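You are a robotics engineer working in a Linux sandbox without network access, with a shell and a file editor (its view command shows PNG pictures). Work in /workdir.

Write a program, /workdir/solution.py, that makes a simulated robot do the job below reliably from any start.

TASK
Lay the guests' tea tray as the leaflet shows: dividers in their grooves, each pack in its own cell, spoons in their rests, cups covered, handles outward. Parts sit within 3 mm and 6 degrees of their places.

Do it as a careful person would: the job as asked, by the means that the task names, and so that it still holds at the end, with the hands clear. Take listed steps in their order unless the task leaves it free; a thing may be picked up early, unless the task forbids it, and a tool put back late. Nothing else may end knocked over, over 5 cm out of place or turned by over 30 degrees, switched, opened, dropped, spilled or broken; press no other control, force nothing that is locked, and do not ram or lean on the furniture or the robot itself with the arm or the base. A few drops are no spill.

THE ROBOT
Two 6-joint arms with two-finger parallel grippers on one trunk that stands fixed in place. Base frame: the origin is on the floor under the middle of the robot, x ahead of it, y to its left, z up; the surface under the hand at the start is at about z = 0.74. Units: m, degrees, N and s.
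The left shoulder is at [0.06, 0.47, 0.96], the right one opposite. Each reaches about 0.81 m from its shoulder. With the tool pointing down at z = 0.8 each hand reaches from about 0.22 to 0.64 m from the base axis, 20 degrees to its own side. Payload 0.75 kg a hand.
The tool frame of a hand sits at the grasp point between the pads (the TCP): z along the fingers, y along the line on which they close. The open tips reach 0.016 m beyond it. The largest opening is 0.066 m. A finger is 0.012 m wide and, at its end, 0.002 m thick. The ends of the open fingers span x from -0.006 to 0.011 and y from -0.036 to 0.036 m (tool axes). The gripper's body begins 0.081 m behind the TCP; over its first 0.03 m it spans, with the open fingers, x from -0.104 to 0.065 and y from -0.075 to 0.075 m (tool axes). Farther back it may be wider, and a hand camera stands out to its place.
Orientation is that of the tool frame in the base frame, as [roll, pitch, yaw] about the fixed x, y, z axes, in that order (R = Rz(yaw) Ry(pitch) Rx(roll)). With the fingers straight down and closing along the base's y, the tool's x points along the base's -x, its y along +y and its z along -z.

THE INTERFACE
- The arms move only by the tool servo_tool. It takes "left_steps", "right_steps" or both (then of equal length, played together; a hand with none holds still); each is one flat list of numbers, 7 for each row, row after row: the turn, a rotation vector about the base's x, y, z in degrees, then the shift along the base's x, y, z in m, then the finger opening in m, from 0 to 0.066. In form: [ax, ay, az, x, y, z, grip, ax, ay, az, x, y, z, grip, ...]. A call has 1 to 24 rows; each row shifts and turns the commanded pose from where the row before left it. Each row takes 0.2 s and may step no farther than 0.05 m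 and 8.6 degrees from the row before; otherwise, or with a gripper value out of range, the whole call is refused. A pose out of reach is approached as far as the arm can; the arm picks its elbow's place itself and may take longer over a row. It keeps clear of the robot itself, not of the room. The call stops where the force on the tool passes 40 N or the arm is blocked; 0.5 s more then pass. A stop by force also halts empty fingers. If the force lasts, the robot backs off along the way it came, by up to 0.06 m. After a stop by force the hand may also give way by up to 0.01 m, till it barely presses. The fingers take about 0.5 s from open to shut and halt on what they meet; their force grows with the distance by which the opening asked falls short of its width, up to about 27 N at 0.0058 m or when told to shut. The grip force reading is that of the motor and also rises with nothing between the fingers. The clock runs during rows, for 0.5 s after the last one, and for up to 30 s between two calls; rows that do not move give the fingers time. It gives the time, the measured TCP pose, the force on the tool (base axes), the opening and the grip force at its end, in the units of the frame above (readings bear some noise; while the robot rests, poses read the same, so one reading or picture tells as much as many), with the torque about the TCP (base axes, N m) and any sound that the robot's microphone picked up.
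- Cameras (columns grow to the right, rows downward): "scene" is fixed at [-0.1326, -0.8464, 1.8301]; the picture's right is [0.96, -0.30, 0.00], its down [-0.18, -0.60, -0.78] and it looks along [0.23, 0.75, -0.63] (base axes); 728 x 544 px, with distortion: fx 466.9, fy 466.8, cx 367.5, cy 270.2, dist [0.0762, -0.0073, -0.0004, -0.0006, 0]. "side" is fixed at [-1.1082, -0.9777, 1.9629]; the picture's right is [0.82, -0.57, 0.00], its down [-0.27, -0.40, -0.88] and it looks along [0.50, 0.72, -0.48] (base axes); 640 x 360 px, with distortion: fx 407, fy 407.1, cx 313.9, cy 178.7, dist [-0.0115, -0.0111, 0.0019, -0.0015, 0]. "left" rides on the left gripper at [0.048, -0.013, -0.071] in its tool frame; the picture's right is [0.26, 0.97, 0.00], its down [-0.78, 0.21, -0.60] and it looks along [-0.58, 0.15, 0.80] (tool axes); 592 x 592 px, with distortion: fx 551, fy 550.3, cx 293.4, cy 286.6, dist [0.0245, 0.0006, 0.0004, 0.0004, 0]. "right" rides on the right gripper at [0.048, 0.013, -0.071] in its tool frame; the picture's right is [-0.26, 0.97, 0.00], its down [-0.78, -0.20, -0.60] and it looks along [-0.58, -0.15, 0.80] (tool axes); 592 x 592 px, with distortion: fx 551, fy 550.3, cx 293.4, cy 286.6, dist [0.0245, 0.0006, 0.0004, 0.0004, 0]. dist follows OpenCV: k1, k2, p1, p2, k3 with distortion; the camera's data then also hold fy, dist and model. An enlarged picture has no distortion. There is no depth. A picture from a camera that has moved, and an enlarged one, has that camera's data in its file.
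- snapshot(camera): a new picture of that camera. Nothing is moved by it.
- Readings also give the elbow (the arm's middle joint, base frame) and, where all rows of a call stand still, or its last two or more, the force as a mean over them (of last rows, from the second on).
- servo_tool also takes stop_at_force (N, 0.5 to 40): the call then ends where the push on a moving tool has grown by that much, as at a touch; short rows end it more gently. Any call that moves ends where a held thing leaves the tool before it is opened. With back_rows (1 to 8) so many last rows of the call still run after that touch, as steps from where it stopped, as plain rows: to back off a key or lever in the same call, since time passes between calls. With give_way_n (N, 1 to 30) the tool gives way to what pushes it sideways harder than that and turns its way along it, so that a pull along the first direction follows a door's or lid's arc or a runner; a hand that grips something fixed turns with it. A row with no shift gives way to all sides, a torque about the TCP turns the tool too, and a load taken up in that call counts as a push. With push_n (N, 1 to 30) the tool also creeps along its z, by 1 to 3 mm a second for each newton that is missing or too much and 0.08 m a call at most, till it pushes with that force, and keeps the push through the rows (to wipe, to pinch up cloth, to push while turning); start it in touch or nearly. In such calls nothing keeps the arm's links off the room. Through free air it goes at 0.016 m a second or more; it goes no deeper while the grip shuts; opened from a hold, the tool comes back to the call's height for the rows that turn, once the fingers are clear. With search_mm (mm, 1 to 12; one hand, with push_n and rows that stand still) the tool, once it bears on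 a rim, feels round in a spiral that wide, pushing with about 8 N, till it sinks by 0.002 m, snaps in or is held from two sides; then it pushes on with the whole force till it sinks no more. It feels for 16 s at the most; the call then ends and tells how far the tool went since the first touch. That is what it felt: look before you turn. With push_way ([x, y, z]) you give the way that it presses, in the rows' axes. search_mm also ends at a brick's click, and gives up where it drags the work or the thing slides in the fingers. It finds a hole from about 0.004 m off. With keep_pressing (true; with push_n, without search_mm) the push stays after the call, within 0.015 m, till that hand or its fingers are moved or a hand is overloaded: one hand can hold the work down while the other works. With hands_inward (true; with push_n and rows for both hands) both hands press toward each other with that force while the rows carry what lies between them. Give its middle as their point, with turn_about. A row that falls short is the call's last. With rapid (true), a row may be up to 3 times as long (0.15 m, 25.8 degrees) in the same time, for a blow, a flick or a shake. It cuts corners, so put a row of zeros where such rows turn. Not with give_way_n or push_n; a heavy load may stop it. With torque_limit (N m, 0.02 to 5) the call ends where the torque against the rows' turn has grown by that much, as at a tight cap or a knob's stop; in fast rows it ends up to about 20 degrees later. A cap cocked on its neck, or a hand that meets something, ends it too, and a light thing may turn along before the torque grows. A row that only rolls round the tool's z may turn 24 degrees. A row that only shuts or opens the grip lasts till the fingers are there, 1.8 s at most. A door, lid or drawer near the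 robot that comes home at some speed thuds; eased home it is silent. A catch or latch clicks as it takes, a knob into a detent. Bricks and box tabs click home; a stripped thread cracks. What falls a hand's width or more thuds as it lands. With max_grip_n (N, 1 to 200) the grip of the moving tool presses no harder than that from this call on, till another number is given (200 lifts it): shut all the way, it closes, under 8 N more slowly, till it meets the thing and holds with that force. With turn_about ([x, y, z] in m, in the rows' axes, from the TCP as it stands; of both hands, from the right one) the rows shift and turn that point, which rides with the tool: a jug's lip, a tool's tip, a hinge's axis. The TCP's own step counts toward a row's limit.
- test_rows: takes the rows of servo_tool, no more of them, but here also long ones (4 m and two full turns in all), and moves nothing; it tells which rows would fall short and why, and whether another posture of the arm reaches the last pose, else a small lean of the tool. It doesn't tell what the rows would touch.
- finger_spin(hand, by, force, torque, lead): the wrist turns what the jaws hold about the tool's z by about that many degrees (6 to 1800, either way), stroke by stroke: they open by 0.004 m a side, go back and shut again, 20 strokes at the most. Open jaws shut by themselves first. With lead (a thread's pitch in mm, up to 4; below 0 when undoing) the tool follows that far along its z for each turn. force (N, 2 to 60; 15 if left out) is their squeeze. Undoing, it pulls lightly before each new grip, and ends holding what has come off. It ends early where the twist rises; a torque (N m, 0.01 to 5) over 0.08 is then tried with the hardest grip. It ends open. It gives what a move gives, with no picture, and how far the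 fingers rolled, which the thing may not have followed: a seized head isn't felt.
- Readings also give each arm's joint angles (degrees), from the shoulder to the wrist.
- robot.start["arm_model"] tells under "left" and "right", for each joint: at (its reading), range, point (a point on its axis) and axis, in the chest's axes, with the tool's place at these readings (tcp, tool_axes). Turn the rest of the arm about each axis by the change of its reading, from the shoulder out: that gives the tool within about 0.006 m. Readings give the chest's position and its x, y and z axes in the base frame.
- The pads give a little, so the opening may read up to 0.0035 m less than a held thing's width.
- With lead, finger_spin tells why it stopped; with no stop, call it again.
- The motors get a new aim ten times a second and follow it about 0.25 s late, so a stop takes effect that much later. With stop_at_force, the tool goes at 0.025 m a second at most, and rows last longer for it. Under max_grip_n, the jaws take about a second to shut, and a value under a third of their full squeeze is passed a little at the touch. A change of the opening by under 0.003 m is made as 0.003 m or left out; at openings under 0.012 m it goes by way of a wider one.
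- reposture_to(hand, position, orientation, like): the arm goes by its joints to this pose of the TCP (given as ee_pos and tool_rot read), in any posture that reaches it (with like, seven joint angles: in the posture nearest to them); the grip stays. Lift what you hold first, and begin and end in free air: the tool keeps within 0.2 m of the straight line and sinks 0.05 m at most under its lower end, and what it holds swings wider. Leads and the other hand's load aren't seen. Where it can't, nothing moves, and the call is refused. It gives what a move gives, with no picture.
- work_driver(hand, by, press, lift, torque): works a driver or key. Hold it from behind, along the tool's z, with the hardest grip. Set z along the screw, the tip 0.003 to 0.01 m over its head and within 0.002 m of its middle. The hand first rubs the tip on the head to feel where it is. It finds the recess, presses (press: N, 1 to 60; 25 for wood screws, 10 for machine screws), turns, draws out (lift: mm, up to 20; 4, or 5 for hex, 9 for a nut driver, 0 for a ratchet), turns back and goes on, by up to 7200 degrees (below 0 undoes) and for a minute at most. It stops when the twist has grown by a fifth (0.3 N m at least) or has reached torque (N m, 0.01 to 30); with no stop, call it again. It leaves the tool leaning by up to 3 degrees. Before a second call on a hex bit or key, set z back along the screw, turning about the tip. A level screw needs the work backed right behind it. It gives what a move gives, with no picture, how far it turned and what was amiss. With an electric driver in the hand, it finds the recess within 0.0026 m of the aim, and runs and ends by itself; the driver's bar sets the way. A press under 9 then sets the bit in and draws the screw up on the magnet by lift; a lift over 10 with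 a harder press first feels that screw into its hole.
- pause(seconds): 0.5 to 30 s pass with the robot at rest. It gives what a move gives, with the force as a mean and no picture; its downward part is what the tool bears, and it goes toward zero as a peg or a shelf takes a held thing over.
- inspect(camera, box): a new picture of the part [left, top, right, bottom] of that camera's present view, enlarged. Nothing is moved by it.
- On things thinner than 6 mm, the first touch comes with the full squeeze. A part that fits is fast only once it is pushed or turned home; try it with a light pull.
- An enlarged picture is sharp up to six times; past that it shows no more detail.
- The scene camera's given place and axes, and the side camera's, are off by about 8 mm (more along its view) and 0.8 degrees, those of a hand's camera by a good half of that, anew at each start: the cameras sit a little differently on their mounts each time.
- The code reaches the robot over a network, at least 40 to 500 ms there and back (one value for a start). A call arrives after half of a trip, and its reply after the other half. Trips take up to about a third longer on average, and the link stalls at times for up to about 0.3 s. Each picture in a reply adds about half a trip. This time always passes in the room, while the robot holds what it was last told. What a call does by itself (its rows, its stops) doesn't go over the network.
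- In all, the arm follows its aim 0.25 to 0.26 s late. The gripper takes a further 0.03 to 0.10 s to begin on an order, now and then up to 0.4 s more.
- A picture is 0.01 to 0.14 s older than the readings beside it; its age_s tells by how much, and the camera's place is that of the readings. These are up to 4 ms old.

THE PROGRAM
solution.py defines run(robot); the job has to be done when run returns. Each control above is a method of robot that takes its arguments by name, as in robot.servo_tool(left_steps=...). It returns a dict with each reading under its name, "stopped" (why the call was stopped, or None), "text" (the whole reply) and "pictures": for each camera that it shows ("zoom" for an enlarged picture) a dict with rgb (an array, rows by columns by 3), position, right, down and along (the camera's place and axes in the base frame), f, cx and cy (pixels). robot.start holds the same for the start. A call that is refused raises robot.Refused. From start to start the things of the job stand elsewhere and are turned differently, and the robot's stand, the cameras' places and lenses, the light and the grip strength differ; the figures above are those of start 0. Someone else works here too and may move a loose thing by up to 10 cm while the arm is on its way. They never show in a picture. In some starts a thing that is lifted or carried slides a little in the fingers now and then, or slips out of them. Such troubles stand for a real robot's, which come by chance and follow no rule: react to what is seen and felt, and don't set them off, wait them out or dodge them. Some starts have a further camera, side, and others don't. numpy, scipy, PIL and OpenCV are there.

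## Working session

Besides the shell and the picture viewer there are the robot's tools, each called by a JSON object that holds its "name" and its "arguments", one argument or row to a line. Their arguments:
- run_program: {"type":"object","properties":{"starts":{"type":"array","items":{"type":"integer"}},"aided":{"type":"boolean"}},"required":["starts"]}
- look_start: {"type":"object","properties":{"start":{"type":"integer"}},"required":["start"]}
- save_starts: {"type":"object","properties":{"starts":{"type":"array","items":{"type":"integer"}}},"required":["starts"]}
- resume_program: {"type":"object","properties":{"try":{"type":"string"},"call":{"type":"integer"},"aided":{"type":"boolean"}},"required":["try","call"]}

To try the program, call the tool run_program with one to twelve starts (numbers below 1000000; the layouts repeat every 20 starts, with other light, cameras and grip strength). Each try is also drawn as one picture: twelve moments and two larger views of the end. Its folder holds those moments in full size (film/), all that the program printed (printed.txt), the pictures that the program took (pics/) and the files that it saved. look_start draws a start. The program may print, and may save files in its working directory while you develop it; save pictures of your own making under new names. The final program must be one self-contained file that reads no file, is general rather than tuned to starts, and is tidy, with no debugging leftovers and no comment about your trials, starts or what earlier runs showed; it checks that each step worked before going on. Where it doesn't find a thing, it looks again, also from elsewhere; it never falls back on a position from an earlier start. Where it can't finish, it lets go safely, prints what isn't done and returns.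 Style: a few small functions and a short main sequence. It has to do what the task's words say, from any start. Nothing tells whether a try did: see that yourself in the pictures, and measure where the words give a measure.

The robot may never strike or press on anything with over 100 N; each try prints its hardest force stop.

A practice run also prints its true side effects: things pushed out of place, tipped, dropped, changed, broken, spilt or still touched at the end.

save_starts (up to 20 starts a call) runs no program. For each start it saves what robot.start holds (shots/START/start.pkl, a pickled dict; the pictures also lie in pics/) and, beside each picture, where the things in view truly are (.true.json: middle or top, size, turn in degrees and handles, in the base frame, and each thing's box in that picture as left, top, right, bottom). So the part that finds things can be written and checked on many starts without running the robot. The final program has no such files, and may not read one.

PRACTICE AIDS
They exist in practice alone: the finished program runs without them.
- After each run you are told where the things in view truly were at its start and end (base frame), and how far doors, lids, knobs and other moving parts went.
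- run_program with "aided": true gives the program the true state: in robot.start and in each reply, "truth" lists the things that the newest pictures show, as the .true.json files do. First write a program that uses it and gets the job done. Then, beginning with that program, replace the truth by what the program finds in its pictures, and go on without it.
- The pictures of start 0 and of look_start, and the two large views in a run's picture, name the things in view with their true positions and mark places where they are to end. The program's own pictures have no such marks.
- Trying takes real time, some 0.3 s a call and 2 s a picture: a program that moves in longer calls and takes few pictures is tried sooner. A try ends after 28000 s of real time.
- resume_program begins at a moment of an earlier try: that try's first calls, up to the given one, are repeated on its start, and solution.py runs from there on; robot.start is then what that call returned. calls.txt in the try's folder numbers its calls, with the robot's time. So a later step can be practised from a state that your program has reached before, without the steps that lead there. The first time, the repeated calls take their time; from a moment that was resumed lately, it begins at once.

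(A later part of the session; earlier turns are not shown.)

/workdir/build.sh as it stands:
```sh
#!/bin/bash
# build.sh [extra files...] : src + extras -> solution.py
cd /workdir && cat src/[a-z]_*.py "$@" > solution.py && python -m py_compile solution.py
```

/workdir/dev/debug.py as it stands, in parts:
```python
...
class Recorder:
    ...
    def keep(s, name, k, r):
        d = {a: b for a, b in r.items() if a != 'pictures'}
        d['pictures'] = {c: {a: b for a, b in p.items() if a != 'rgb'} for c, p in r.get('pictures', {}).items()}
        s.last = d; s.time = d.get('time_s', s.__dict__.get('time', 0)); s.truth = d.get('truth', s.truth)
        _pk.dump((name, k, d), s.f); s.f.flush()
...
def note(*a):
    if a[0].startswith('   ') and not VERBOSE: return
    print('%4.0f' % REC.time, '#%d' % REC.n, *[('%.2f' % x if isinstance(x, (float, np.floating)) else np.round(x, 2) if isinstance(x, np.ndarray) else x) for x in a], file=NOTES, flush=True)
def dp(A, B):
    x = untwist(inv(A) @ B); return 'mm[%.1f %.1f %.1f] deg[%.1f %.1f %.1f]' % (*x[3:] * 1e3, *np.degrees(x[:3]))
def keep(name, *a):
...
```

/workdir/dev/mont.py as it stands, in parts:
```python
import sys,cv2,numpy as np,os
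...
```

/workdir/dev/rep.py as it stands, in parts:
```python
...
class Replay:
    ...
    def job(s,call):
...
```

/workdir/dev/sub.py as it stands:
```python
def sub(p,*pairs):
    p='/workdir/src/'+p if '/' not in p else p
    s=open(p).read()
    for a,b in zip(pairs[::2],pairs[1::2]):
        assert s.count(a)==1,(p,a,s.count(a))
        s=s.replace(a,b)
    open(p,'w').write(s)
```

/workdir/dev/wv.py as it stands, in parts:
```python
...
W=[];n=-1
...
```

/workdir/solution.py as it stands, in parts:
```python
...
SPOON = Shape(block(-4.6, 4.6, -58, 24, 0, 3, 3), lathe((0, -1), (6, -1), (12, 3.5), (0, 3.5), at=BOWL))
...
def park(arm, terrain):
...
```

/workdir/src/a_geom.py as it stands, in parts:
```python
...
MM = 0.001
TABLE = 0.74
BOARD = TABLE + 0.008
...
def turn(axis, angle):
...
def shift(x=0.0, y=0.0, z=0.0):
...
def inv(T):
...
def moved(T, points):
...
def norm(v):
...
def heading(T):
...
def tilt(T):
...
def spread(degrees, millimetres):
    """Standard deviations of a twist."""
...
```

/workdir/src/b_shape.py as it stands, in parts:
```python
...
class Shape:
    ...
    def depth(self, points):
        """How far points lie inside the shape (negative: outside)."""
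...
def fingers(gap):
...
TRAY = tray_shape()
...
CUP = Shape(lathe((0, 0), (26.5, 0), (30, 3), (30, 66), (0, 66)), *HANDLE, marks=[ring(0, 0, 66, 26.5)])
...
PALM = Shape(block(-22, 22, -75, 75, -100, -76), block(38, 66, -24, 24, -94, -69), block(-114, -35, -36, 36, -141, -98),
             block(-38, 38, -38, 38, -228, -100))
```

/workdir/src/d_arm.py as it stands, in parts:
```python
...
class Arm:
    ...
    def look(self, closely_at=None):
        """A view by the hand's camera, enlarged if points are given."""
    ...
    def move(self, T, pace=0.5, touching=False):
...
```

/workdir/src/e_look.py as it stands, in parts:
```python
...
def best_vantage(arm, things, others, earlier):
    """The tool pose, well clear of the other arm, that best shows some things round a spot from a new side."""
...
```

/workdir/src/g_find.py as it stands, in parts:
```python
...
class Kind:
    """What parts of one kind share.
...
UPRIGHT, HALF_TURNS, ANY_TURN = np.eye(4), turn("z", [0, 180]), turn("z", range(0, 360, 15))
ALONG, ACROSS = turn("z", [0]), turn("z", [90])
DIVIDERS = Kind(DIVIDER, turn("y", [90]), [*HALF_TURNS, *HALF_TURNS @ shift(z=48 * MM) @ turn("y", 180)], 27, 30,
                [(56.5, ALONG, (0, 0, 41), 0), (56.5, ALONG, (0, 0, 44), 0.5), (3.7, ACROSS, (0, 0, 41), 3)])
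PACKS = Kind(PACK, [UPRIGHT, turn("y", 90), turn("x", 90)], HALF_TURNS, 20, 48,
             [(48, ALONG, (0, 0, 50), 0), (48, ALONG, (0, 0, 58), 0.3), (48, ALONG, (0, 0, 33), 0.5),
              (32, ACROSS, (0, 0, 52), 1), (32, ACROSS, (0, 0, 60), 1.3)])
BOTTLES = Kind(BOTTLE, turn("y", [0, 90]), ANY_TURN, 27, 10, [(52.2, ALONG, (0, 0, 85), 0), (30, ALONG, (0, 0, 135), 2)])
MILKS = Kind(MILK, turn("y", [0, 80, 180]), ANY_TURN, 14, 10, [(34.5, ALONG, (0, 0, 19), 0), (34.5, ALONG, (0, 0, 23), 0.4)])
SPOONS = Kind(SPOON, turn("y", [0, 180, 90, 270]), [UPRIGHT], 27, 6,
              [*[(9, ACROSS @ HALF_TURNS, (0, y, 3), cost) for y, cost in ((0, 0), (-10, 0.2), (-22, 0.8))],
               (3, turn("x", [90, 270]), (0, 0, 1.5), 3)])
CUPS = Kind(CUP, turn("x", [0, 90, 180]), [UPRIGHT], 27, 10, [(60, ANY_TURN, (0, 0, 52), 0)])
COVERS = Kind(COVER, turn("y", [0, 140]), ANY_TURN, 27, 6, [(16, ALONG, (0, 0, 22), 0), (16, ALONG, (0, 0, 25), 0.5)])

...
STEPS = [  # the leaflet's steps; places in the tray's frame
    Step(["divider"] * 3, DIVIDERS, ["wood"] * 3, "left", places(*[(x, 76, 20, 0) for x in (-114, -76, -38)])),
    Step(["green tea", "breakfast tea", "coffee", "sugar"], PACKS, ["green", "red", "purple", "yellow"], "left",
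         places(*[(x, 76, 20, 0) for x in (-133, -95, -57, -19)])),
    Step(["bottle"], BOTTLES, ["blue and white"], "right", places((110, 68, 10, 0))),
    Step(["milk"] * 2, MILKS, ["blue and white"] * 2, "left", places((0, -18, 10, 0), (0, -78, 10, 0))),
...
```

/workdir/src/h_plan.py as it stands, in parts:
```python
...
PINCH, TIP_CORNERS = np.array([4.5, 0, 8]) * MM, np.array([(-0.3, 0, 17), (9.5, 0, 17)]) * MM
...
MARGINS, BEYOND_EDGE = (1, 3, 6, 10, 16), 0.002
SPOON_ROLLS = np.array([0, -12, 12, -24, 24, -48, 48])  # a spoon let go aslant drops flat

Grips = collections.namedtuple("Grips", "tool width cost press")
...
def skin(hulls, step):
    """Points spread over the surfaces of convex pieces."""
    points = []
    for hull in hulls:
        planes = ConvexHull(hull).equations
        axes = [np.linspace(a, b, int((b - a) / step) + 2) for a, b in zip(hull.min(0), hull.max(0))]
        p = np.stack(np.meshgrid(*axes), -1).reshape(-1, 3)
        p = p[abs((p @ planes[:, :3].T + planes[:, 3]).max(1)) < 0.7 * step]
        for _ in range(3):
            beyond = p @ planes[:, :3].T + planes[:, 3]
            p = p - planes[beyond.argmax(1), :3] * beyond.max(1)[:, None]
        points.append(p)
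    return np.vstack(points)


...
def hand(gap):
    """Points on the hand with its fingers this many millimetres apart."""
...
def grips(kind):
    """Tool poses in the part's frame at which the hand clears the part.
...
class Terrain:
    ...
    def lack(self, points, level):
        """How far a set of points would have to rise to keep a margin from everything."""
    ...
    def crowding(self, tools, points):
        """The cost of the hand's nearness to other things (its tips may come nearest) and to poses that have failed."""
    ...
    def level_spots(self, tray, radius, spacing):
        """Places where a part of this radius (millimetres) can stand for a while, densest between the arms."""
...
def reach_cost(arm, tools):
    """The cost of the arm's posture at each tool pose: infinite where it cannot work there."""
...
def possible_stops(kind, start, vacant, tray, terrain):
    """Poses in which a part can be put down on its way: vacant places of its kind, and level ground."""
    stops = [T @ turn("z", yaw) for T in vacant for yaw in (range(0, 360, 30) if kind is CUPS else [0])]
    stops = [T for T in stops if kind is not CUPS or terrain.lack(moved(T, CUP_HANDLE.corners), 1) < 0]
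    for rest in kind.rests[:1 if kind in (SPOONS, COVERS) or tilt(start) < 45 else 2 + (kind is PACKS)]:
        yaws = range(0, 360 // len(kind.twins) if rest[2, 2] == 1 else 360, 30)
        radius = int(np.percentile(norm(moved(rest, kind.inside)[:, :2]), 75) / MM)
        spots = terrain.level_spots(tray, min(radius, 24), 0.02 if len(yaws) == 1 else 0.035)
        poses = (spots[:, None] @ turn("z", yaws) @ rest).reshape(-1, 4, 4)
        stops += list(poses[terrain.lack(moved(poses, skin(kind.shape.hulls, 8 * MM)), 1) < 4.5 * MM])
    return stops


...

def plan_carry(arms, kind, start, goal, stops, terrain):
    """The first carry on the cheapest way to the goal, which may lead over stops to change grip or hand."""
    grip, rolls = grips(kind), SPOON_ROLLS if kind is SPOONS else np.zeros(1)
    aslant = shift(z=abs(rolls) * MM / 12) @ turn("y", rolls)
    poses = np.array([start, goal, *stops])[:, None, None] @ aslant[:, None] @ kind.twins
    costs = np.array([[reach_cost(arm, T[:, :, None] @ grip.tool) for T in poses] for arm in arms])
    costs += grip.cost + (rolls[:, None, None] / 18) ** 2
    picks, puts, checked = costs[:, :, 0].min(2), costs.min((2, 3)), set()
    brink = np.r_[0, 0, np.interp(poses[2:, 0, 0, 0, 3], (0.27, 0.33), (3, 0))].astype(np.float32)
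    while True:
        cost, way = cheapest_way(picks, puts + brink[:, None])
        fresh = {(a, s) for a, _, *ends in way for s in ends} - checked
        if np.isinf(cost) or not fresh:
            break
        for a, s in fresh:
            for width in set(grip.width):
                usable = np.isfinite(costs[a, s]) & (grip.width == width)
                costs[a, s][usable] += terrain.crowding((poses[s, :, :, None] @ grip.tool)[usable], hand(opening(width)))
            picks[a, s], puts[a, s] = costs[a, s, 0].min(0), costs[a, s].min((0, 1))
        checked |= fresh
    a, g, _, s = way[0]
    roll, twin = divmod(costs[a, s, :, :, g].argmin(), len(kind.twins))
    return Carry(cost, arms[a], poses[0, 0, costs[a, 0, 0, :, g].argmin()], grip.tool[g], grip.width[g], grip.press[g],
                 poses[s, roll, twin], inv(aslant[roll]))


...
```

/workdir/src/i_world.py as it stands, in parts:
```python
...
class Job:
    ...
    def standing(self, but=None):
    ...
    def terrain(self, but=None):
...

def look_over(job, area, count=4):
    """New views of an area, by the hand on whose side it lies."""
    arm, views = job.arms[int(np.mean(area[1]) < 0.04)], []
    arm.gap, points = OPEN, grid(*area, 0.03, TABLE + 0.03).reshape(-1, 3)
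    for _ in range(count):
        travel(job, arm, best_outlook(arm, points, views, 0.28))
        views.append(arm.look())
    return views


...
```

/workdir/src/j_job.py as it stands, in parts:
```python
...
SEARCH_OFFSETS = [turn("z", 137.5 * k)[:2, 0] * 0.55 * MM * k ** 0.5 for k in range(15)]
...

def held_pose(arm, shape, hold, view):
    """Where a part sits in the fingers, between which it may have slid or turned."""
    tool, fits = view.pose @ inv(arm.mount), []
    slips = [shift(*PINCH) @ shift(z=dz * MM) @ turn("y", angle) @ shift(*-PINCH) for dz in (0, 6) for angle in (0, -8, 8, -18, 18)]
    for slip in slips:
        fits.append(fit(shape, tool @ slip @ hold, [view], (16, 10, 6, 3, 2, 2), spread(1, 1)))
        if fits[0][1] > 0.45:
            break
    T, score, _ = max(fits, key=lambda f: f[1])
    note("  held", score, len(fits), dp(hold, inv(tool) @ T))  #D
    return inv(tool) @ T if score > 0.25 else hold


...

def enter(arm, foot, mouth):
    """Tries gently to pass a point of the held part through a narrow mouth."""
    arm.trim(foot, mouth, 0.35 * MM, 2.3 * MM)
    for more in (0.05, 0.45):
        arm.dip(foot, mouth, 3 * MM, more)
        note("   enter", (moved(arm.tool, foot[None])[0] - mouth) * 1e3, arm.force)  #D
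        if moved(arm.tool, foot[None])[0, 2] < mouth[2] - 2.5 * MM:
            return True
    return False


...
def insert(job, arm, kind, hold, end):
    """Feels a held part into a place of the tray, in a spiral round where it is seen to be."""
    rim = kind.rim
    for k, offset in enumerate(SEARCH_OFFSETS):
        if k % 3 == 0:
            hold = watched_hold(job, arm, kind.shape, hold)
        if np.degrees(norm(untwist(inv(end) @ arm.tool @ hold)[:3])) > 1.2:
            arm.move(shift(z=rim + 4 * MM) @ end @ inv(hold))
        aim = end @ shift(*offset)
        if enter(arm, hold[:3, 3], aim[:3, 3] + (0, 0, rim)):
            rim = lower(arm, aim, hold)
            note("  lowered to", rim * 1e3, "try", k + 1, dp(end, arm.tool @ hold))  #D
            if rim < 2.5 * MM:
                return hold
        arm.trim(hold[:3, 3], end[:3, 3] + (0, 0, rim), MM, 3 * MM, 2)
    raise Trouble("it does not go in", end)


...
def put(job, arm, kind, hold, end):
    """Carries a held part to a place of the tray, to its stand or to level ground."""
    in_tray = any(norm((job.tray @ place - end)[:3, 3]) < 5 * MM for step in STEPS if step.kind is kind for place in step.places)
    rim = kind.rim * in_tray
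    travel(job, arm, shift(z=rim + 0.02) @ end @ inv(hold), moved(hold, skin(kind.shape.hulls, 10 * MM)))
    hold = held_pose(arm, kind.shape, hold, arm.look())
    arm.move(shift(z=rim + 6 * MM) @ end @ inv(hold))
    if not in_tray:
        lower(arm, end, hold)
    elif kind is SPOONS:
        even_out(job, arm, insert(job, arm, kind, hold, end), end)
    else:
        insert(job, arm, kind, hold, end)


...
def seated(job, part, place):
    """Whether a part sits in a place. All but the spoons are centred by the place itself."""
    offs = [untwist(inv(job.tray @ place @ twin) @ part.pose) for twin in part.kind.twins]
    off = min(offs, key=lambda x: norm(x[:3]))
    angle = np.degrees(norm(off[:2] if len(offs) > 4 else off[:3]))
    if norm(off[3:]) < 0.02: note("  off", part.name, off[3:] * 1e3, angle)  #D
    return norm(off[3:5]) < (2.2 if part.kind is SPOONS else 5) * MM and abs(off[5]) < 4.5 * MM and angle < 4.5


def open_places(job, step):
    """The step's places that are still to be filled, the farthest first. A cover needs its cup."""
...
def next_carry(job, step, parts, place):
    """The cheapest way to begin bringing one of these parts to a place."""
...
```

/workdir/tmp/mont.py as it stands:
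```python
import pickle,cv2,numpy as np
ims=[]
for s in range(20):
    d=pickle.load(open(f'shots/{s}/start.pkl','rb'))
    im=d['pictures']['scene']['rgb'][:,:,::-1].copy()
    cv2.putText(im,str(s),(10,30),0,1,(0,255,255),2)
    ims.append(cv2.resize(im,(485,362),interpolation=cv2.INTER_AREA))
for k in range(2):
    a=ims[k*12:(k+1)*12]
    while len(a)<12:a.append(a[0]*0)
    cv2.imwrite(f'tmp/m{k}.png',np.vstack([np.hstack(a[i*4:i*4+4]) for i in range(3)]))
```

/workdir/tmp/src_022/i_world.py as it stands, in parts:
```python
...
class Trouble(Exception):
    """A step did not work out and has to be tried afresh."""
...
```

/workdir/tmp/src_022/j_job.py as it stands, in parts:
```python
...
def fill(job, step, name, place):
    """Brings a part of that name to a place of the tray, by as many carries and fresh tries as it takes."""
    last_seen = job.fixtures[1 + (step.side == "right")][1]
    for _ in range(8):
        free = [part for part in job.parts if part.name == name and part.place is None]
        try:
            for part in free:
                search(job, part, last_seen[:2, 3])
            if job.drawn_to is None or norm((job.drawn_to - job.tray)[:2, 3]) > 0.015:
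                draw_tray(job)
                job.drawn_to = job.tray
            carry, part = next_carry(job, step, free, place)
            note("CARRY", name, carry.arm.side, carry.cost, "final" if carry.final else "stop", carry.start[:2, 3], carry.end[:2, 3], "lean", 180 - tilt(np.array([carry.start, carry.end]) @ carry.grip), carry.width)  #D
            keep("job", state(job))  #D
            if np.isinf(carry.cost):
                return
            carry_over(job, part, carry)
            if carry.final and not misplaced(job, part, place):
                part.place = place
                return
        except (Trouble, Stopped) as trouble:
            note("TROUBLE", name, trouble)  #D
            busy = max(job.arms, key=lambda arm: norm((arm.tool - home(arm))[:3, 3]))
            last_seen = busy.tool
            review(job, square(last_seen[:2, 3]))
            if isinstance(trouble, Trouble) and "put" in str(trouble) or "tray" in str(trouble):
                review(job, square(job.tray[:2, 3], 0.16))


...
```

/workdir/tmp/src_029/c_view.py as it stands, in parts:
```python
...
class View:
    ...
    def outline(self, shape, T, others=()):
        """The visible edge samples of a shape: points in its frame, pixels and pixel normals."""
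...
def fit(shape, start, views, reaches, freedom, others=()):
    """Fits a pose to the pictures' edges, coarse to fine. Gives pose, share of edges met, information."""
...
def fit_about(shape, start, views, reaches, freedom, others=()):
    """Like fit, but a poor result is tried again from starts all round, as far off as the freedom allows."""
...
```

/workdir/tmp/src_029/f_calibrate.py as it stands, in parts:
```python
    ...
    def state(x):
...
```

```bash
cd /workdir && python dev/sum.py 031 -v | grep -oE "(spoon|tea cup):\[[^]]*\] y-?[0-9]+" | tr -s ' ' | tr '\n' ';'; python - <<'E'
import sys; sys.path.insert(0,'dev')
from sub import sub
s=open('src/j_job.py').read()
a=s.index('def held_pose');b=s.index('def enter')
s=s[:a]+'''def held_pose(arm, shape, hold, views, others=()):
    """Where a part sits in the fingers, between which it may have slid or turned."""
    fits = []
    for angle, dz in itertools.product((0, -8, 8, -18, 18), (0, 6 * MM, -6 * MM)):
        slip = shift(*PINCH) @ shift(z=dz) @ turn("y", angle) @ shift(*-PINCH)
        fits.append(fit(shape, arm.tool @ slip @ hold, views, (16, 10, 6, 3, 2, 2), spread(1, 1) * len(views), others))
        if fits[-1][1] > 0.5:
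            break
    T, score, _ = max(fits, key=lambda f: f[1])
    note("  held" if len(views) == 1 else "  watched", score, len(fits), dp(arm.tool @ hold, T))  #D
    return inv(arm.tool) @ T if score > 0.25 else hold


def watched_hold(job, arm, shape, hold):
    """The hold as the other hand's camera finds it from two sides, measured against the tray itself."""
    watcher, views, seen = arm.partner, [], []
    for _ in range(2):
        T = arm.tool @ hold
        others = [(fingers(round(arm.width / MM)), arm.tool, MM), (PALM, arm.tool, 0), *[(*thing, MM) for thing in job.standing()]]
        watcher.move(best_vantage(watcher, [(shape, T, MM), (TRAY, job.tray, 0)], others, views), 1)
        view = watcher.look(np.r_[moved(T, shape.corners), T[:3, 3] + 0.07 * np.r_[np.eye(3), -np.eye(3)]])
        tray, score, _ = fit_about(TRAY, job.tray, [view], (18, 12, 7, 4, 2, 2), spread(0.15, 3), [*others, (shape, T, 4 * MM)])
        about = shift(*T[:3, 3]) @ turn("z", heading(job.tray))  #D
        note("  tray", score, len(view.outline(TRAY, tray, others)[0]), dp(about, tray @ inv(job.tray) @ about))  #D
        keep("watch", arm.tool, hold, job.tray, arm.width, state(job))  #D
        view.pose = job.tray @ inv(tray) @ view.pose
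        views.append(view)
        seen += [(view, arm.tool)] if score > 0.25 else []
    if not seen:
        raise Trouble("the tray is not where it was", job.tray)
    for view, tool in seen:
        view.pose = arm.tool @ inv(tool) @ view.pose
    return held_pose(arm, shape, hold, [view for view, _ in seen], [*others, (TRAY, job.tray, 0)])


'''+s[b:]
open('src/j_job.py','w').write(s)
sub('src/j_job.py','hold = held_pose(arm, kind.shape, hold, arm.look())','hold = held_pose(arm, kind.shape, hold, [arm.look()])',
'''    rim = kind.rim
    for k, offset in enumerate(SEARCH_OFFSETS):
        if k % 3 == 0:
            hold = watched_hold(job, arm, kind.shape, hold)
''','''    rim = kind.rim
    for k, offset in enumerate(SEARCH_OFFSETS):
        if k % 3 == 0:
            hold = watched_hold(job, arm, kind.shape, hold)
''',
'''            if rim < 2.5 * MM:
                return hold
''','''            if rim > 3.5 * MM:
                hold = watched_hold(job, arm, kind.shape, hold)
                rim = (arm.tool @ hold - end)[2, 3]
            if rim < 3.5 * MM:
                return hold
''',
'''    angle = np.degrees(norm(off[:2] if len(offs) > 4 else off[:3]))
''','''    angle = np.degrees(norm(off[:3] * ((1, 0.4, 1) if part.kind is SPOONS else (1, 1, len(offs) <= 4))))
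''','(2.2 if part.kind is SPOONS else 5)','(2.8 if part.kind is SPOONS else 5)')
sub('src/i_world.py','def look_over(job, area, count=4):','def look_over(job, area):','    for _ in range(count):\n','    for _ in range(4 if all(part.pose is not None or part.given_up for part in job.parts) else 6):\n')
sub('src/h_plan.py','SPOON_ROLLS = np.array([0, -12, 12, -24, 24, -48, 48])  # a spoon let go aslant drops flat\n','',
'''def plan_carry(arms, kind, start, goal, stops, terrain):
    """The first carry on the cheapest way to the goal, which may lead over stops to change grip or hand."""
    grip, rolls = grips(kind), SPOON_ROLLS if kind is SPOONS else np.zeros(1)
    aslant = shift(z=abs(rolls) * MM / 12) @ turn("y", rolls)
    poses = np.array([start, goal, *stops])[:, None, None] @ aslant[:, None] @ kind.twins
    costs = np.array([[reach_cost(arm, T[:, :, None] @ grip.tool) for T in poses] for arm in arms])
    costs += grip.cost + (rolls[:, None, None] / 18) ** 2
''','''def slants(kind, start):
    """The poses in which a part may be let go so that it drops flat, with their costs in a place and on the ground.

    A spoon or a cover that lies upside down is stood on its end, right side up, and left to topple.
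    """
    rolls = (0, -12, 12, -24, 24, -48, 48) if kind is SPOONS else (0,)
    rows = [(shift(z=abs(roll) * MM / 12) @ turn("y", roll), *[(roll / 18) ** 2] * 2) for roll in rolls]
    if tilt(start) > 75 and kind in (SPOONS, COVERS):
        radius, angle, yaws = (0.058, 75, HALF_TURNS) if kind is SPOONS else (0.025, 40, ANY_TURN[::4])
        rows += [(T @ shift(y=-radius, z=2 * MM) @ turn("x", angle) @ shift(y=radius) @ inv(T), np.inf, 8) for T in yaws]
    return map(np.array, zip(*rows))


def plan_carry(arms, kind, start, goal, stops, terrain):
    """The first carry on the cheapest way to the goal, which may lead over stops to change grip or hand."""
    grip, (aslant, in_place, on_ground) = grips(kind), slants(kind, start)
    poses = np.array([start, goal, *stops])[:, None, None] @ aslant[:, None] @ kind.twins
    costs = np.array([[reach_cost(arm, T[:, :, None] @ grip.tool) for T in poses] for arm in arms])
    costs += grip.cost + np.where(poses[:, :1, 0, 2, 3] < TABLE + 0.03, on_ground, in_place)[..., None, None]
''')
sub('src/g_find.py','[(16, ALONG, (0, 0, 22), 0), (16, ALONG, (0, 0, 25), 0.5)])','[(16, ALONG, (0, 0, 22), 0), (16, ALONG, (0, 0, 25), 0.5), (62, ALONG, (0, 0, 7), 8)])')
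E
cat > dev/p5.py <<'E'
"""plans for fallen parts"""
from rep import *
R=Replay('031_start28');rng=np.random.default_rng(1)
for name,call,rests in (('spoon',430,(1,2)),('cover',900,(0,1)),('cup',590,(1,2)),('divider',60,(0,)),('bottle',320,(1,))):
  if sys.argv[1:] and name not in sys.argv[1:]: continue
  j=R.job(call);step=[s for s in STEPS if name in s.names][0];part=[p for p in j.parts if p.name==name and p.place is None][0];kind=part.kind
  ter=j.terrain(part);spots=ter.level_spots(j.tray,20,.03)
  for r in rests:
    for k in range(4):
        for _ in range(200):
            T=spots[rng.integers(len(spots))]@turn('z',rng.uniform(0,360))@kind.rests[r]
            if ter.lack(moved(T,skin(kind.shape.hulls,8*MM)),0)<2*MM and abs(T[1,3])<.35: break
        part.pose=T;t=time.time();c,_=next_carry(j,step,[part],open_places(j,step)[0][1])
        print(name,r,T[:3,3],'%.0f'%heading(T),'->',c.arm.side,'%.1f'%c.cost,c.end[:3,3],'%.0f'%tilt(c.end),'lean',(180-tilt(np.array([c.start,c.end])@c.grip)).round(),c.width,'%.1fs'%(time.time()-t),flush=True)
import resource;print(resource.getrusage(0).ru_maxrss/1024)
E
python dev/p5.py
```

```text
spoon:[ 1.8 -0.3 0. ] y0;spoon:[-98.2 -0.3 0. ] y0;tea cup:[ 0.9 -1.1 0. ] y1;tea cup:[ 0.5 -1.9 0. ] y-4;spoon:[-0.3 -0.1 0. ] y0;spoon:[-0.1 -1.1 0. ] y1;tea cup:[-0.8 1.3 0. ] y-4;tea cup:[ 1.3 -0.5 0. ] y-2;spoon:[-0.5 0. 0. ] y-1;spoon:[-0.1 -1.3 0. ] y0;tea cup:[-0.8 -1.3 0. ] y1;tea cup:[0.5 0.2 0. ] y1;spoon:[1.4 0.2 0. ] y1;spoon:[ 1.4 -0.3 0. ] y0;tea cup:[0.7 0.1 0. ] y0;tea cup:[ 1.4 -1.2 0. ] y-3;spoon 1 [0.386 0.331 0.752] -120 -> left inf [0.386 0.331 0.752] 180 lean [4. 4.] 9 1.2s
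spoon 1 [0.401 0.115 0.763] -42 -> left 26.5 [0.578 0.417 0.807] 75 lean [44. 61.] 9 4.9s
spoon 1 [ 0.506 -0.332  0.752] -127 -> left inf [ 0.506 -0.332  0.752] 180 lean [4. 4.] 9 2.6s
spoon 1 [ 0.506 -0.332  0.752] 171 -> left inf [ 0.506 -0.332  0.752] 180 lean [4. 4.] 9 1.0s
spoon 2 [ 0.546 -0.008  0.752] 13 -> left inf [ 0.546 -0.008  0.752] 90 lean [90. 90.] 9 1.0s
spoon 2 [ 0.531 -0.256  0.76 ] -128 -> left inf [ 0.531 -0.256  0.76 ] 90 lean [90. 90.] 9 1.0s
spoon 2 [0.342 0.266 0.76 ] -20 -> left 17.7 [0.352 0.076 0.776] 48 lean [ 2. 42.] 3 1.0s
spoon 2 [ 0.34  -0.011  0.772] 174 -> left 19.2 [0.352 0.076 0.776] 48 lean [ 2. 42.] 3 1.0s
cover 0 [0.344 0.265 0.748] -168 -> left 0.5 [0.355 0.134 0.81 ] 0 lean [0. 0.] 16 0.3s
cover 0 [ 0.443 -0.323  0.748] -114 -> right 2.8 [0.355 0.134 0.81 ] 0 lean [24. 24.] 16 0.2s
cover 0 [ 0.434 -0.248  0.748] -62 -> right 2.8 [0.355 0.134 0.81 ] 0 lean [24. 24.] 16 0.2s
cover 0 [ 0.434 -0.248  0.748] -173 -> right 2.8 [0.355 0.134 0.81 ] 0 lean [24. 24.] 16 0.2s
cover 1 [ 0.563 -0.124  0.767] 8 -> left inf [0.339 0.265 0.766] 40 lean [52. 50.] 16 1.7s
cover 1 [ 0.27  -0.218  0.767] 103 -> left inf [0.339 0.265 0.766] 40 lean [52. 50.] 16 8.9s
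cover 1 [ 0.264 -0.295  0.767] 153 -> right 37.9 [ 0.431 -0.338  0.766] 40 lean [44. 56.] 62 5.1s
cover 1 [ 0.518 -0.252  0.775] -4 -> right 37.9 [ 0.431 -0.326  0.766] 40 lean [54. 48.] 62 8.1s
cup 1 [ 0.488 -0.225  0.778] 39 -> right 12.9 [ 0.411 -0.178  0.778] 90 lean [31. 31.] 60 1.1s
cup 1 [ 0.437 -0.078  0.79 ] -46 -> right 7.1 [0.354 0.134 0.75 ] 0 lean [44. 56.] 60 0.7s
cup 1 [ 0.589 -0.185  0.778] -79 -> left inf [ 0.589 -0.185  0.778] 90 lean [90. 90.] 60 0.7s
cup 1 [ 0.469 -0.344  0.778] -129 -> right 6.6 [0.354 0.134 0.75 ] 0 lean [44. 56.] 60 0.6s
cup 2 [ 0.578 -0.281  0.814] 167 -> left inf [ 0.578 -0.281  0.814] 180 lean [4. 4.] 60 0.7s
cup 2 [ 0.578 -0.281  0.814] 37 -> left inf [ 0.578 -0.281  0.814] 180 lean [4. 4.] 60 0.7s
cup 2 [ 0.491 -0.188  0.814] -113 -> left inf [ 0.491 -0.188  0.814] 180 lean [4. 4.] 60 0.7s
cup 2 [ 0.53  -0.347  0.814] 178 -> left inf [ 0.53  -0.347  0.814] 180 lean [4. 4.] 60 0.7s
divider 0 [0.327 0.087 0.742] -122 -> left 15.7 [0.326 0.388 0.75 ] 90 lean [2. 2.] 56.5 1.8s
divider 0 [0.527 0.085 0.762] 121 -> left 11.3 [0.59  0.068 0.76 ] 0 lean [34. 56.] 56.5 0.7s
divider 0 [0.299 0.008 0.742] 77 -> left 8.7 [0.59  0.068 0.76 ] 0 lean [42. 48.] 56.5 0.7s
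divider 0 [ 0.305 -0.022  0.742] 104 -> left 15.8 [0.326 0.388 0.75 ] 90 lean [2. 2.] 56.5 1.8s
bottle 1 [0.617 0.063 0.766] -123 -> right 6.0 [ 0.474 -0.078  0.75 ] 0 lean [34. 56.] 52.2 0.1s
bottle 1 [ 0.273 -0.312  0.766] -96 -> right 9.6 [ 0.474 -0.078  0.75 ] 0 lean [37. 56.] 30.0 0.7s
bottle 1 [0.568 0.074 0.766] -82 -> right 11.3 [ 0.474 -0.078  0.75 ] 0 lean [37. 56.] 30.0 0.7s
bottle 1 [ 0.486 -0.333  0.774] 170 -> right 6.2 [ 0.474 -0.078  0.75 ] 0 lean [37. 56.] 52.2 0.1s
206.4609375
```

```bash
cd /workdir && python - <<'E'
import sys; sys.path.insert(0,'dev')
from sub import sub
sub('src/h_plan.py','kind.rests[:1 if kind in (SPOONS, COVERS) or tilt(start) < 45 else 2 + (kind is PACKS)]','kind.rests[:1 if tilt(start) < 45 else 2 + (kind is PACKS)]')
sub('src/g_find.py','CUPS = Kind(CUP, turn("x", [0, 90, 180]),','CUPS = Kind(CUP, turn("x", [0, 90, 180]) @ turn("z", [0, -33, 0]),','turn("y", [0, 180, 90, 270]), [UPRIGHT]','turn("y", [0, 180, 90, 270]), [UPRIGHT]')
E
python dev/p5.py spoon cover cup | cut -c1-130
```

```text
spoon 1 [0.386 0.331 0.752] -120 -> left inf [0.386 0.331 0.752] 180 lean [4. 4.] 9 1.4s
spoon 1 [0.401 0.115 0.763] -42 -> left 26.5 [0.578 0.417 0.807] 75 lean [44. 61.] 9 5.5s
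spoon 1 [ 0.506 -0.332  0.752] -127 -> left inf [ 0.506 -0.332  0.752] 180 lean [4. 4.] 9 3.4s
spoon 1 [ 0.506 -0.332  0.752] 171 -> left inf [ 0.506 -0.332  0.752] 180 lean [4. 4.] 9 1.4s
spoon 2 [ 0.546 -0.008  0.752] 13 -> left inf [ 0.546 -0.008  0.752] 90 lean [90. 90.] 9 1.3s
spoon 2 [ 0.531 -0.256  0.76 ] -128 -> left inf [ 0.531 -0.256  0.76 ] 90 lean [90. 90.] 9 1.2s
spoon 2 [0.342 0.266 0.76 ] -20 -> left 17.7 [0.352 0.076 0.776] 48 lean [ 2. 42.] 3 1.1s
spoon 2 [ 0.34  -0.011  0.772] 174 -> left 19.2 [0.352 0.076 0.776] 48 lean [ 2. 42.] 3 1.2s
cover 0 [0.344 0.265 0.748] -168 -> left 0.5 [0.355 0.134 0.81 ] 0 lean [0. 0.] 16 0.3s
cover 0 [ 0.443 -0.323  0.748] -114 -> right 2.8 [0.355 0.134 0.81 ] 0 lean [24. 24.] 16 0.2s
cover 0 [ 0.434 -0.248  0.748] -62 -> right 2.8 [0.355 0.134 0.81 ] 0 lean [24. 24.] 16 0.2s
cover 0 [ 0.434 -0.248  0.748] -173 -> right 2.8 [0.355 0.134 0.81 ] 0 lean [24. 24.] 16 0.2s
cover 1 [ 0.563 -0.124  0.767] 8 -> right 58.9 [ 0.497 -0.359  0.775] 140 lean [11.  4.] 62 14.5s
cover 1 [ 0.27  -0.218  0.767] 103 -> right 57.8 [ 0.497 -0.359  0.775] 140 lean [4. 4.] 62 17.2s
cover 1 [ 0.264 -0.295  0.767] 153 -> right 37.9 [ 0.431 -0.338  0.766] 40 lean [44. 56.] 62 6.9s
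cover 1 [ 0.518 -0.252  0.775] -4 -> right 37.9 [ 0.431 -0.326  0.766] 40 lean [54. 48.] 62 10.6s
cup 1 [ 0.488 -0.225  0.778] 39 -> right 9.6 [ 0.379 -0.385  0.778] 90 lean [4. 4.] 60 1.2s
cup 1 [ 0.589 -0.185  0.778] -79 -> right 6.2 [0.354 0.134 0.75 ] 0 lean [43. 48.] 60 0.1s
cup 1 [ 0.469 -0.344  0.778] -129 -> right 5.5 [0.354 0.134 0.75 ] 0 lean [42. 48.] 60 0.1s
cup 1 [ 0.571 -0.313  0.778] 167 -> right 9.7 [ 0.379 -0.385  0.778] 90 lean [4. 4.] 60 0.8s
cup 2 [ 0.578 -0.281  0.814] 37 -> left inf [ 0.578 -0.281  0.814] 180 lean [4. 4.] 60 0.7s
cup 2 [ 0.491 -0.188  0.814] -113 -> left inf [ 0.491 -0.188  0.814] 180 lean [4. 4.] 60 0.7s
cup 2 [ 0.53  -0.347  0.814] 178 -> left inf [ 0.53  -0.347  0.814] 180 lean [4. 4.] 60 0.7s
cup 2 [ 0.578 -0.281  0.814] 178 -> left inf [ 0.578 -0.281  0.814] 180 lean [4. 4.] 60 0.9s
238.7109375
```

```bash
cd /workdir && cat > dev/p6.py <<'E'
from rep import *
R=Replay('031_start28');j=R.job(430);step=STEPS[4];part=[p for p in j.parts if p.name=='spoon'][0];kind=SPOONS
part.pose=shift(.506,-.332,BOARD)@turn('z',-127)@kind.rests[1];ter=j.terrain(part);g=grips(kind)
stops=np.array(possible_stops(kind,part.pose,[],j.tray,ter));print(len(stops),(tilt(stops)>90).sum(),len(g.tool))
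print(np.unique(stops[:,:3,3].round(2),axis=0).T)
def ok(T):
    out=np.zeros(len(g.tool),bool)
    for a in j.arms:
        c=reach_cost(a,T@g.tool);u=np.isfinite(c)&(g.width==9)
        if u.any(): c[u]+=ter.crowding((T@g.tool)[u],hand(20))
        out|=np.isfinite(c)&u
    return out
lean=180-tilt(kind.rests[1]@g.tool)
s=ok(part.pose);print('start',sorted(set(lean[s].round())))
P=np.array([ok(T) for T in stops[tilt(stops)>90]]);print('picks',{l:int(P[:,lean.round()==l].any(1).sum()) for l in sorted(set(lean[lean<62].round()))})
A,_,_=slants(kind,part.pose)
Q=np.array([ok(T@a) for T in stops[tilt(stops)<90] for a in A[-2:]]);print('topple',{l:int(Q[:,lean.round()==l].any(1).sum()) for l in sorted(set(lean[lean<62].round()))},(P.any(0)&Q.any(0)).sum())
E
python dev/p6.py
```

```text
102 0 462
[[ 0.27  0.27  0.28  0.33  0.34  0.35  0.4   0.42  0.42  0.43  0.45  0.46  0.5   0.52  0.52  0.55  0.55  0.55  0.55  0.55  0.55  0.56  0.56  0.58]
 [-0.23  0.46  0.23  0.36 -0.29  0.27  0.07 -0.35 -0.06 -0.19 -0.01 -0.26 -0.2   0.27  0.36 -0.3  -0.01  0.03  0.07  0.12  0.18 -0.1  -0.05  0.46]
 [ 0.74  0.74  0.74  0.75  0.75  0.75  0.76  0.75  0.76  0.75  0.76  0.75  0.75  0.75  0.75  0.75  0.74  0.74  0.74  0.74  0.74  0.74  0.74  0.75]]
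start [np.float64(4.0), np.float64(12.0), np.float64(20.0), np.float64(28.0), np.float64(36.0), np.float64(44.0)]Traceback (most recent call last):
  File "/workdir/dev/p6.py", line 15, in <module>
    P=np.array([ok(T) for T in stops[tilt(stops)>90]]);print('picks',{l:int(P[:,lean.round()==l].any(1).sum()) for l in sorted(set(lean[lean<62].round()))})
                                                                            ~^^^^^^^^^^^^^^^^^^^
IndexError: too many indices for array: array is 1-dimensional, but 2 were indexed
```

```bash
cd /workdir && python - <<'E'
import sys; sys.path.insert(0,'dev')
from off import *
for k in (SPOONS,COVERS,CUPS,MILKS,PACKS,DIVIDERS,BOTTLES):
    s=skin(k.shape.hulls,8*MM);print([(moved(r,s)[:,2].min()*1e3).round(1) for r in k.rests], (k.shape.depth(s).min()*1e3).round(1),len(s))
E
```

```text
[np.float64(0.3), np.float64(-1.9), np.float64(0.2), np.float64(0.2)] -1.9 128
[np.float64(0.0), np.float64(0.5)] -0.0 306
[np.float64(0.0), np.float64(0.4), np.float64(0.0)] -0.0 476
[np.float64(0.0), np.float64(0.5), np.float64(0.0)] -0.0 204
[np.float64(0.0), np.float64(0.0), np.float64(0.0)] -0.0 288
[np.float64(0.0)] -0.0 144
[np.float64(0.0), np.float64(0.6)] -0.0 566
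```

```bash
cd /workdir && python - <<'E'
import sys; sys.path.insert(0,'dev')
from sub import sub
sub('src/h_plan.py','''        for _ in range(3):
            beyond''','''        for _ in range(8):
            beyond''')
E
python dev/p6.py | tail -3 | sed 's/np.float64//g'; python dev/p5.py spoon | cut -c1-130
```

```text
start [(4.0), (12.0), (20.0), (28.0), (36.0), (44.0)]
picks {(4.0): 73, (12.0): 74, (20.0): 79, (28.0): 71, (36.0): 58, (44.0): 55, (52.0): 0, (60.0): 0}
topple {(4.0): 0, (12.0): 0, (20.0): 0, (28.0): 0, (36.0): 0, (44.0): 95, (52.0): 111, (60.0): 119} 10
spoon 1 [ 0.551 -0.041  0.744] 162 -> left inf [0.35  0.271 0.752] 180 lean [4. 4.] 9 2.0s
spoon 1 [0.545 0.028 0.744] 10 -> left inf [0.35  0.271 0.752] 180 lean [4. 4.] 9 2.0s
spoon 1 [0.347 0.046 0.763] -15 -> left 32.7 [0.578 0.46  0.752] 180 lean [4. 4.] 9 10.6s
spoon 1 [0.578 0.004 0.744] 4 -> left inf [0.35  0.271 0.752] 180 lean [4. 4.] 9 1.6s
spoon 2 [0.346 0.048 0.772] -65 -> left 18.7 [0.352 0.076 0.776] 48 lean [ 2. 42.] 3 1.9s
spoon 2 [ 0.433 -0.019  0.772] -52 -> right 29.6 [ 0.462 -0.347  0.807] 75 lean [46. 46.] 3 4.4s
spoon 2 [ 0.508 -0.332  0.76 ] 170 -> right 29.1 [ 0.462 -0.347  0.807] 75 lean [30. 61.] 3 5.1s
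spoon 2 [0.462 0.002 0.772] -128 -> left inf [0.35  0.271 0.752] 180 lean [90.  4.] 9 1.9s
198.359375
```

```bash
cd /workdir && cat > dev/hook.py <<'E'


# dev only: lets parts go in mid-carry, to practise finding them again
_travel, _carry_over = travel, carry_over
ODDS = {DIVIDERS: .4, PACKS: .15, BOTTLES: .35, MILKS: .25, SPOONS: .7, CUPS: .5, COVERS: .5}
DROP = dict(part=None, done=set(), rng=None)
def carry_over(job, part, carry):
    if DROP['rng'] is None: DROP['rng'] = np.random.default_rng(int(abs(job.tray[0, 3]) * 1e7))
    far = norm((carry.end - carry.start)[:2, 3]) > 0.1
    DROP['part'] = (part, carry) if far and id(part) not in DROP['done'] and DROP['rng'].uniform() < ODDS[part.kind] else None
    DROP['done'].add(id(part))
    _carry_over(job, part, carry)
def travel(job, arm, goal, load=()):
    if len(load) and DROP['part']:
        (part, carry), DROP['part'], real = DROP['part'], None, arm.robot
        class Slip:
            def servo_tool(s, **k):
                rows = np.reshape(k[arm.side + '_steps'], (-1, 7)); cut = int(DROP['rng'].uniform(0.15, 0.85) * len(rows))
                rows[cut:, 6] = min(0.066, arm.width + 0.012); arm.robot = real
                real.servo_tool(**{arm.side + '_steps': rows[:cut + 2].ravel().tolist()})
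                r = dict(real.servo_tool(**{arm.side + '_steps': [0.0] * 7})); r['stopped'] = 'the held thing left the tool (hook)'
                return r
        park(arm.partner, job.terrain()); arm.robot = Slip()
    _travel(job, arm, goal, load)
CAP = 2100
E
./build.sh dev/debug.py dev/hook.py && python -c "import ast;ast.parse(open('solution.py').read())" && python - <<'E'
import sys; sys.path.insert(0,'dev')
from rep import *
R=Replay('031_start28');j=R.job(445);W=[];n=-1
for name,a,r in R.raw:
    if name!='keep': n+=1
    elif a=='watch' and 440<n<447: W.append((n,r))
vs=[]
for n,(tool,hold,tray,width,st) in W:
    v=R.views(j,n,n)[0];others=[(fingers(round(width/MM)),tool,MM),(PALM,tool,0)]
    t,score,_=fit_about(TRAY,tray,[v],(18,12,7,4,2,2),spread(0.15,3),[*others,(SPOON,tool@hold,4*MM)]);v.pose=tray@inv(t)@v.pose;vs.append(v)
class A: pass
A.tool=tool
import off; off.note=print
h=held_pose(A,SPOON,hold,vs,others);print((inv(tray)@tool@h)[:3,3]*1e3)
E
```

```text
  watched 0.6703369649756133 9 mm[0.3 0.6 4. ] deg[-7.9  1.2 -0.3]
[-48.168 -44.879  48.143]
```

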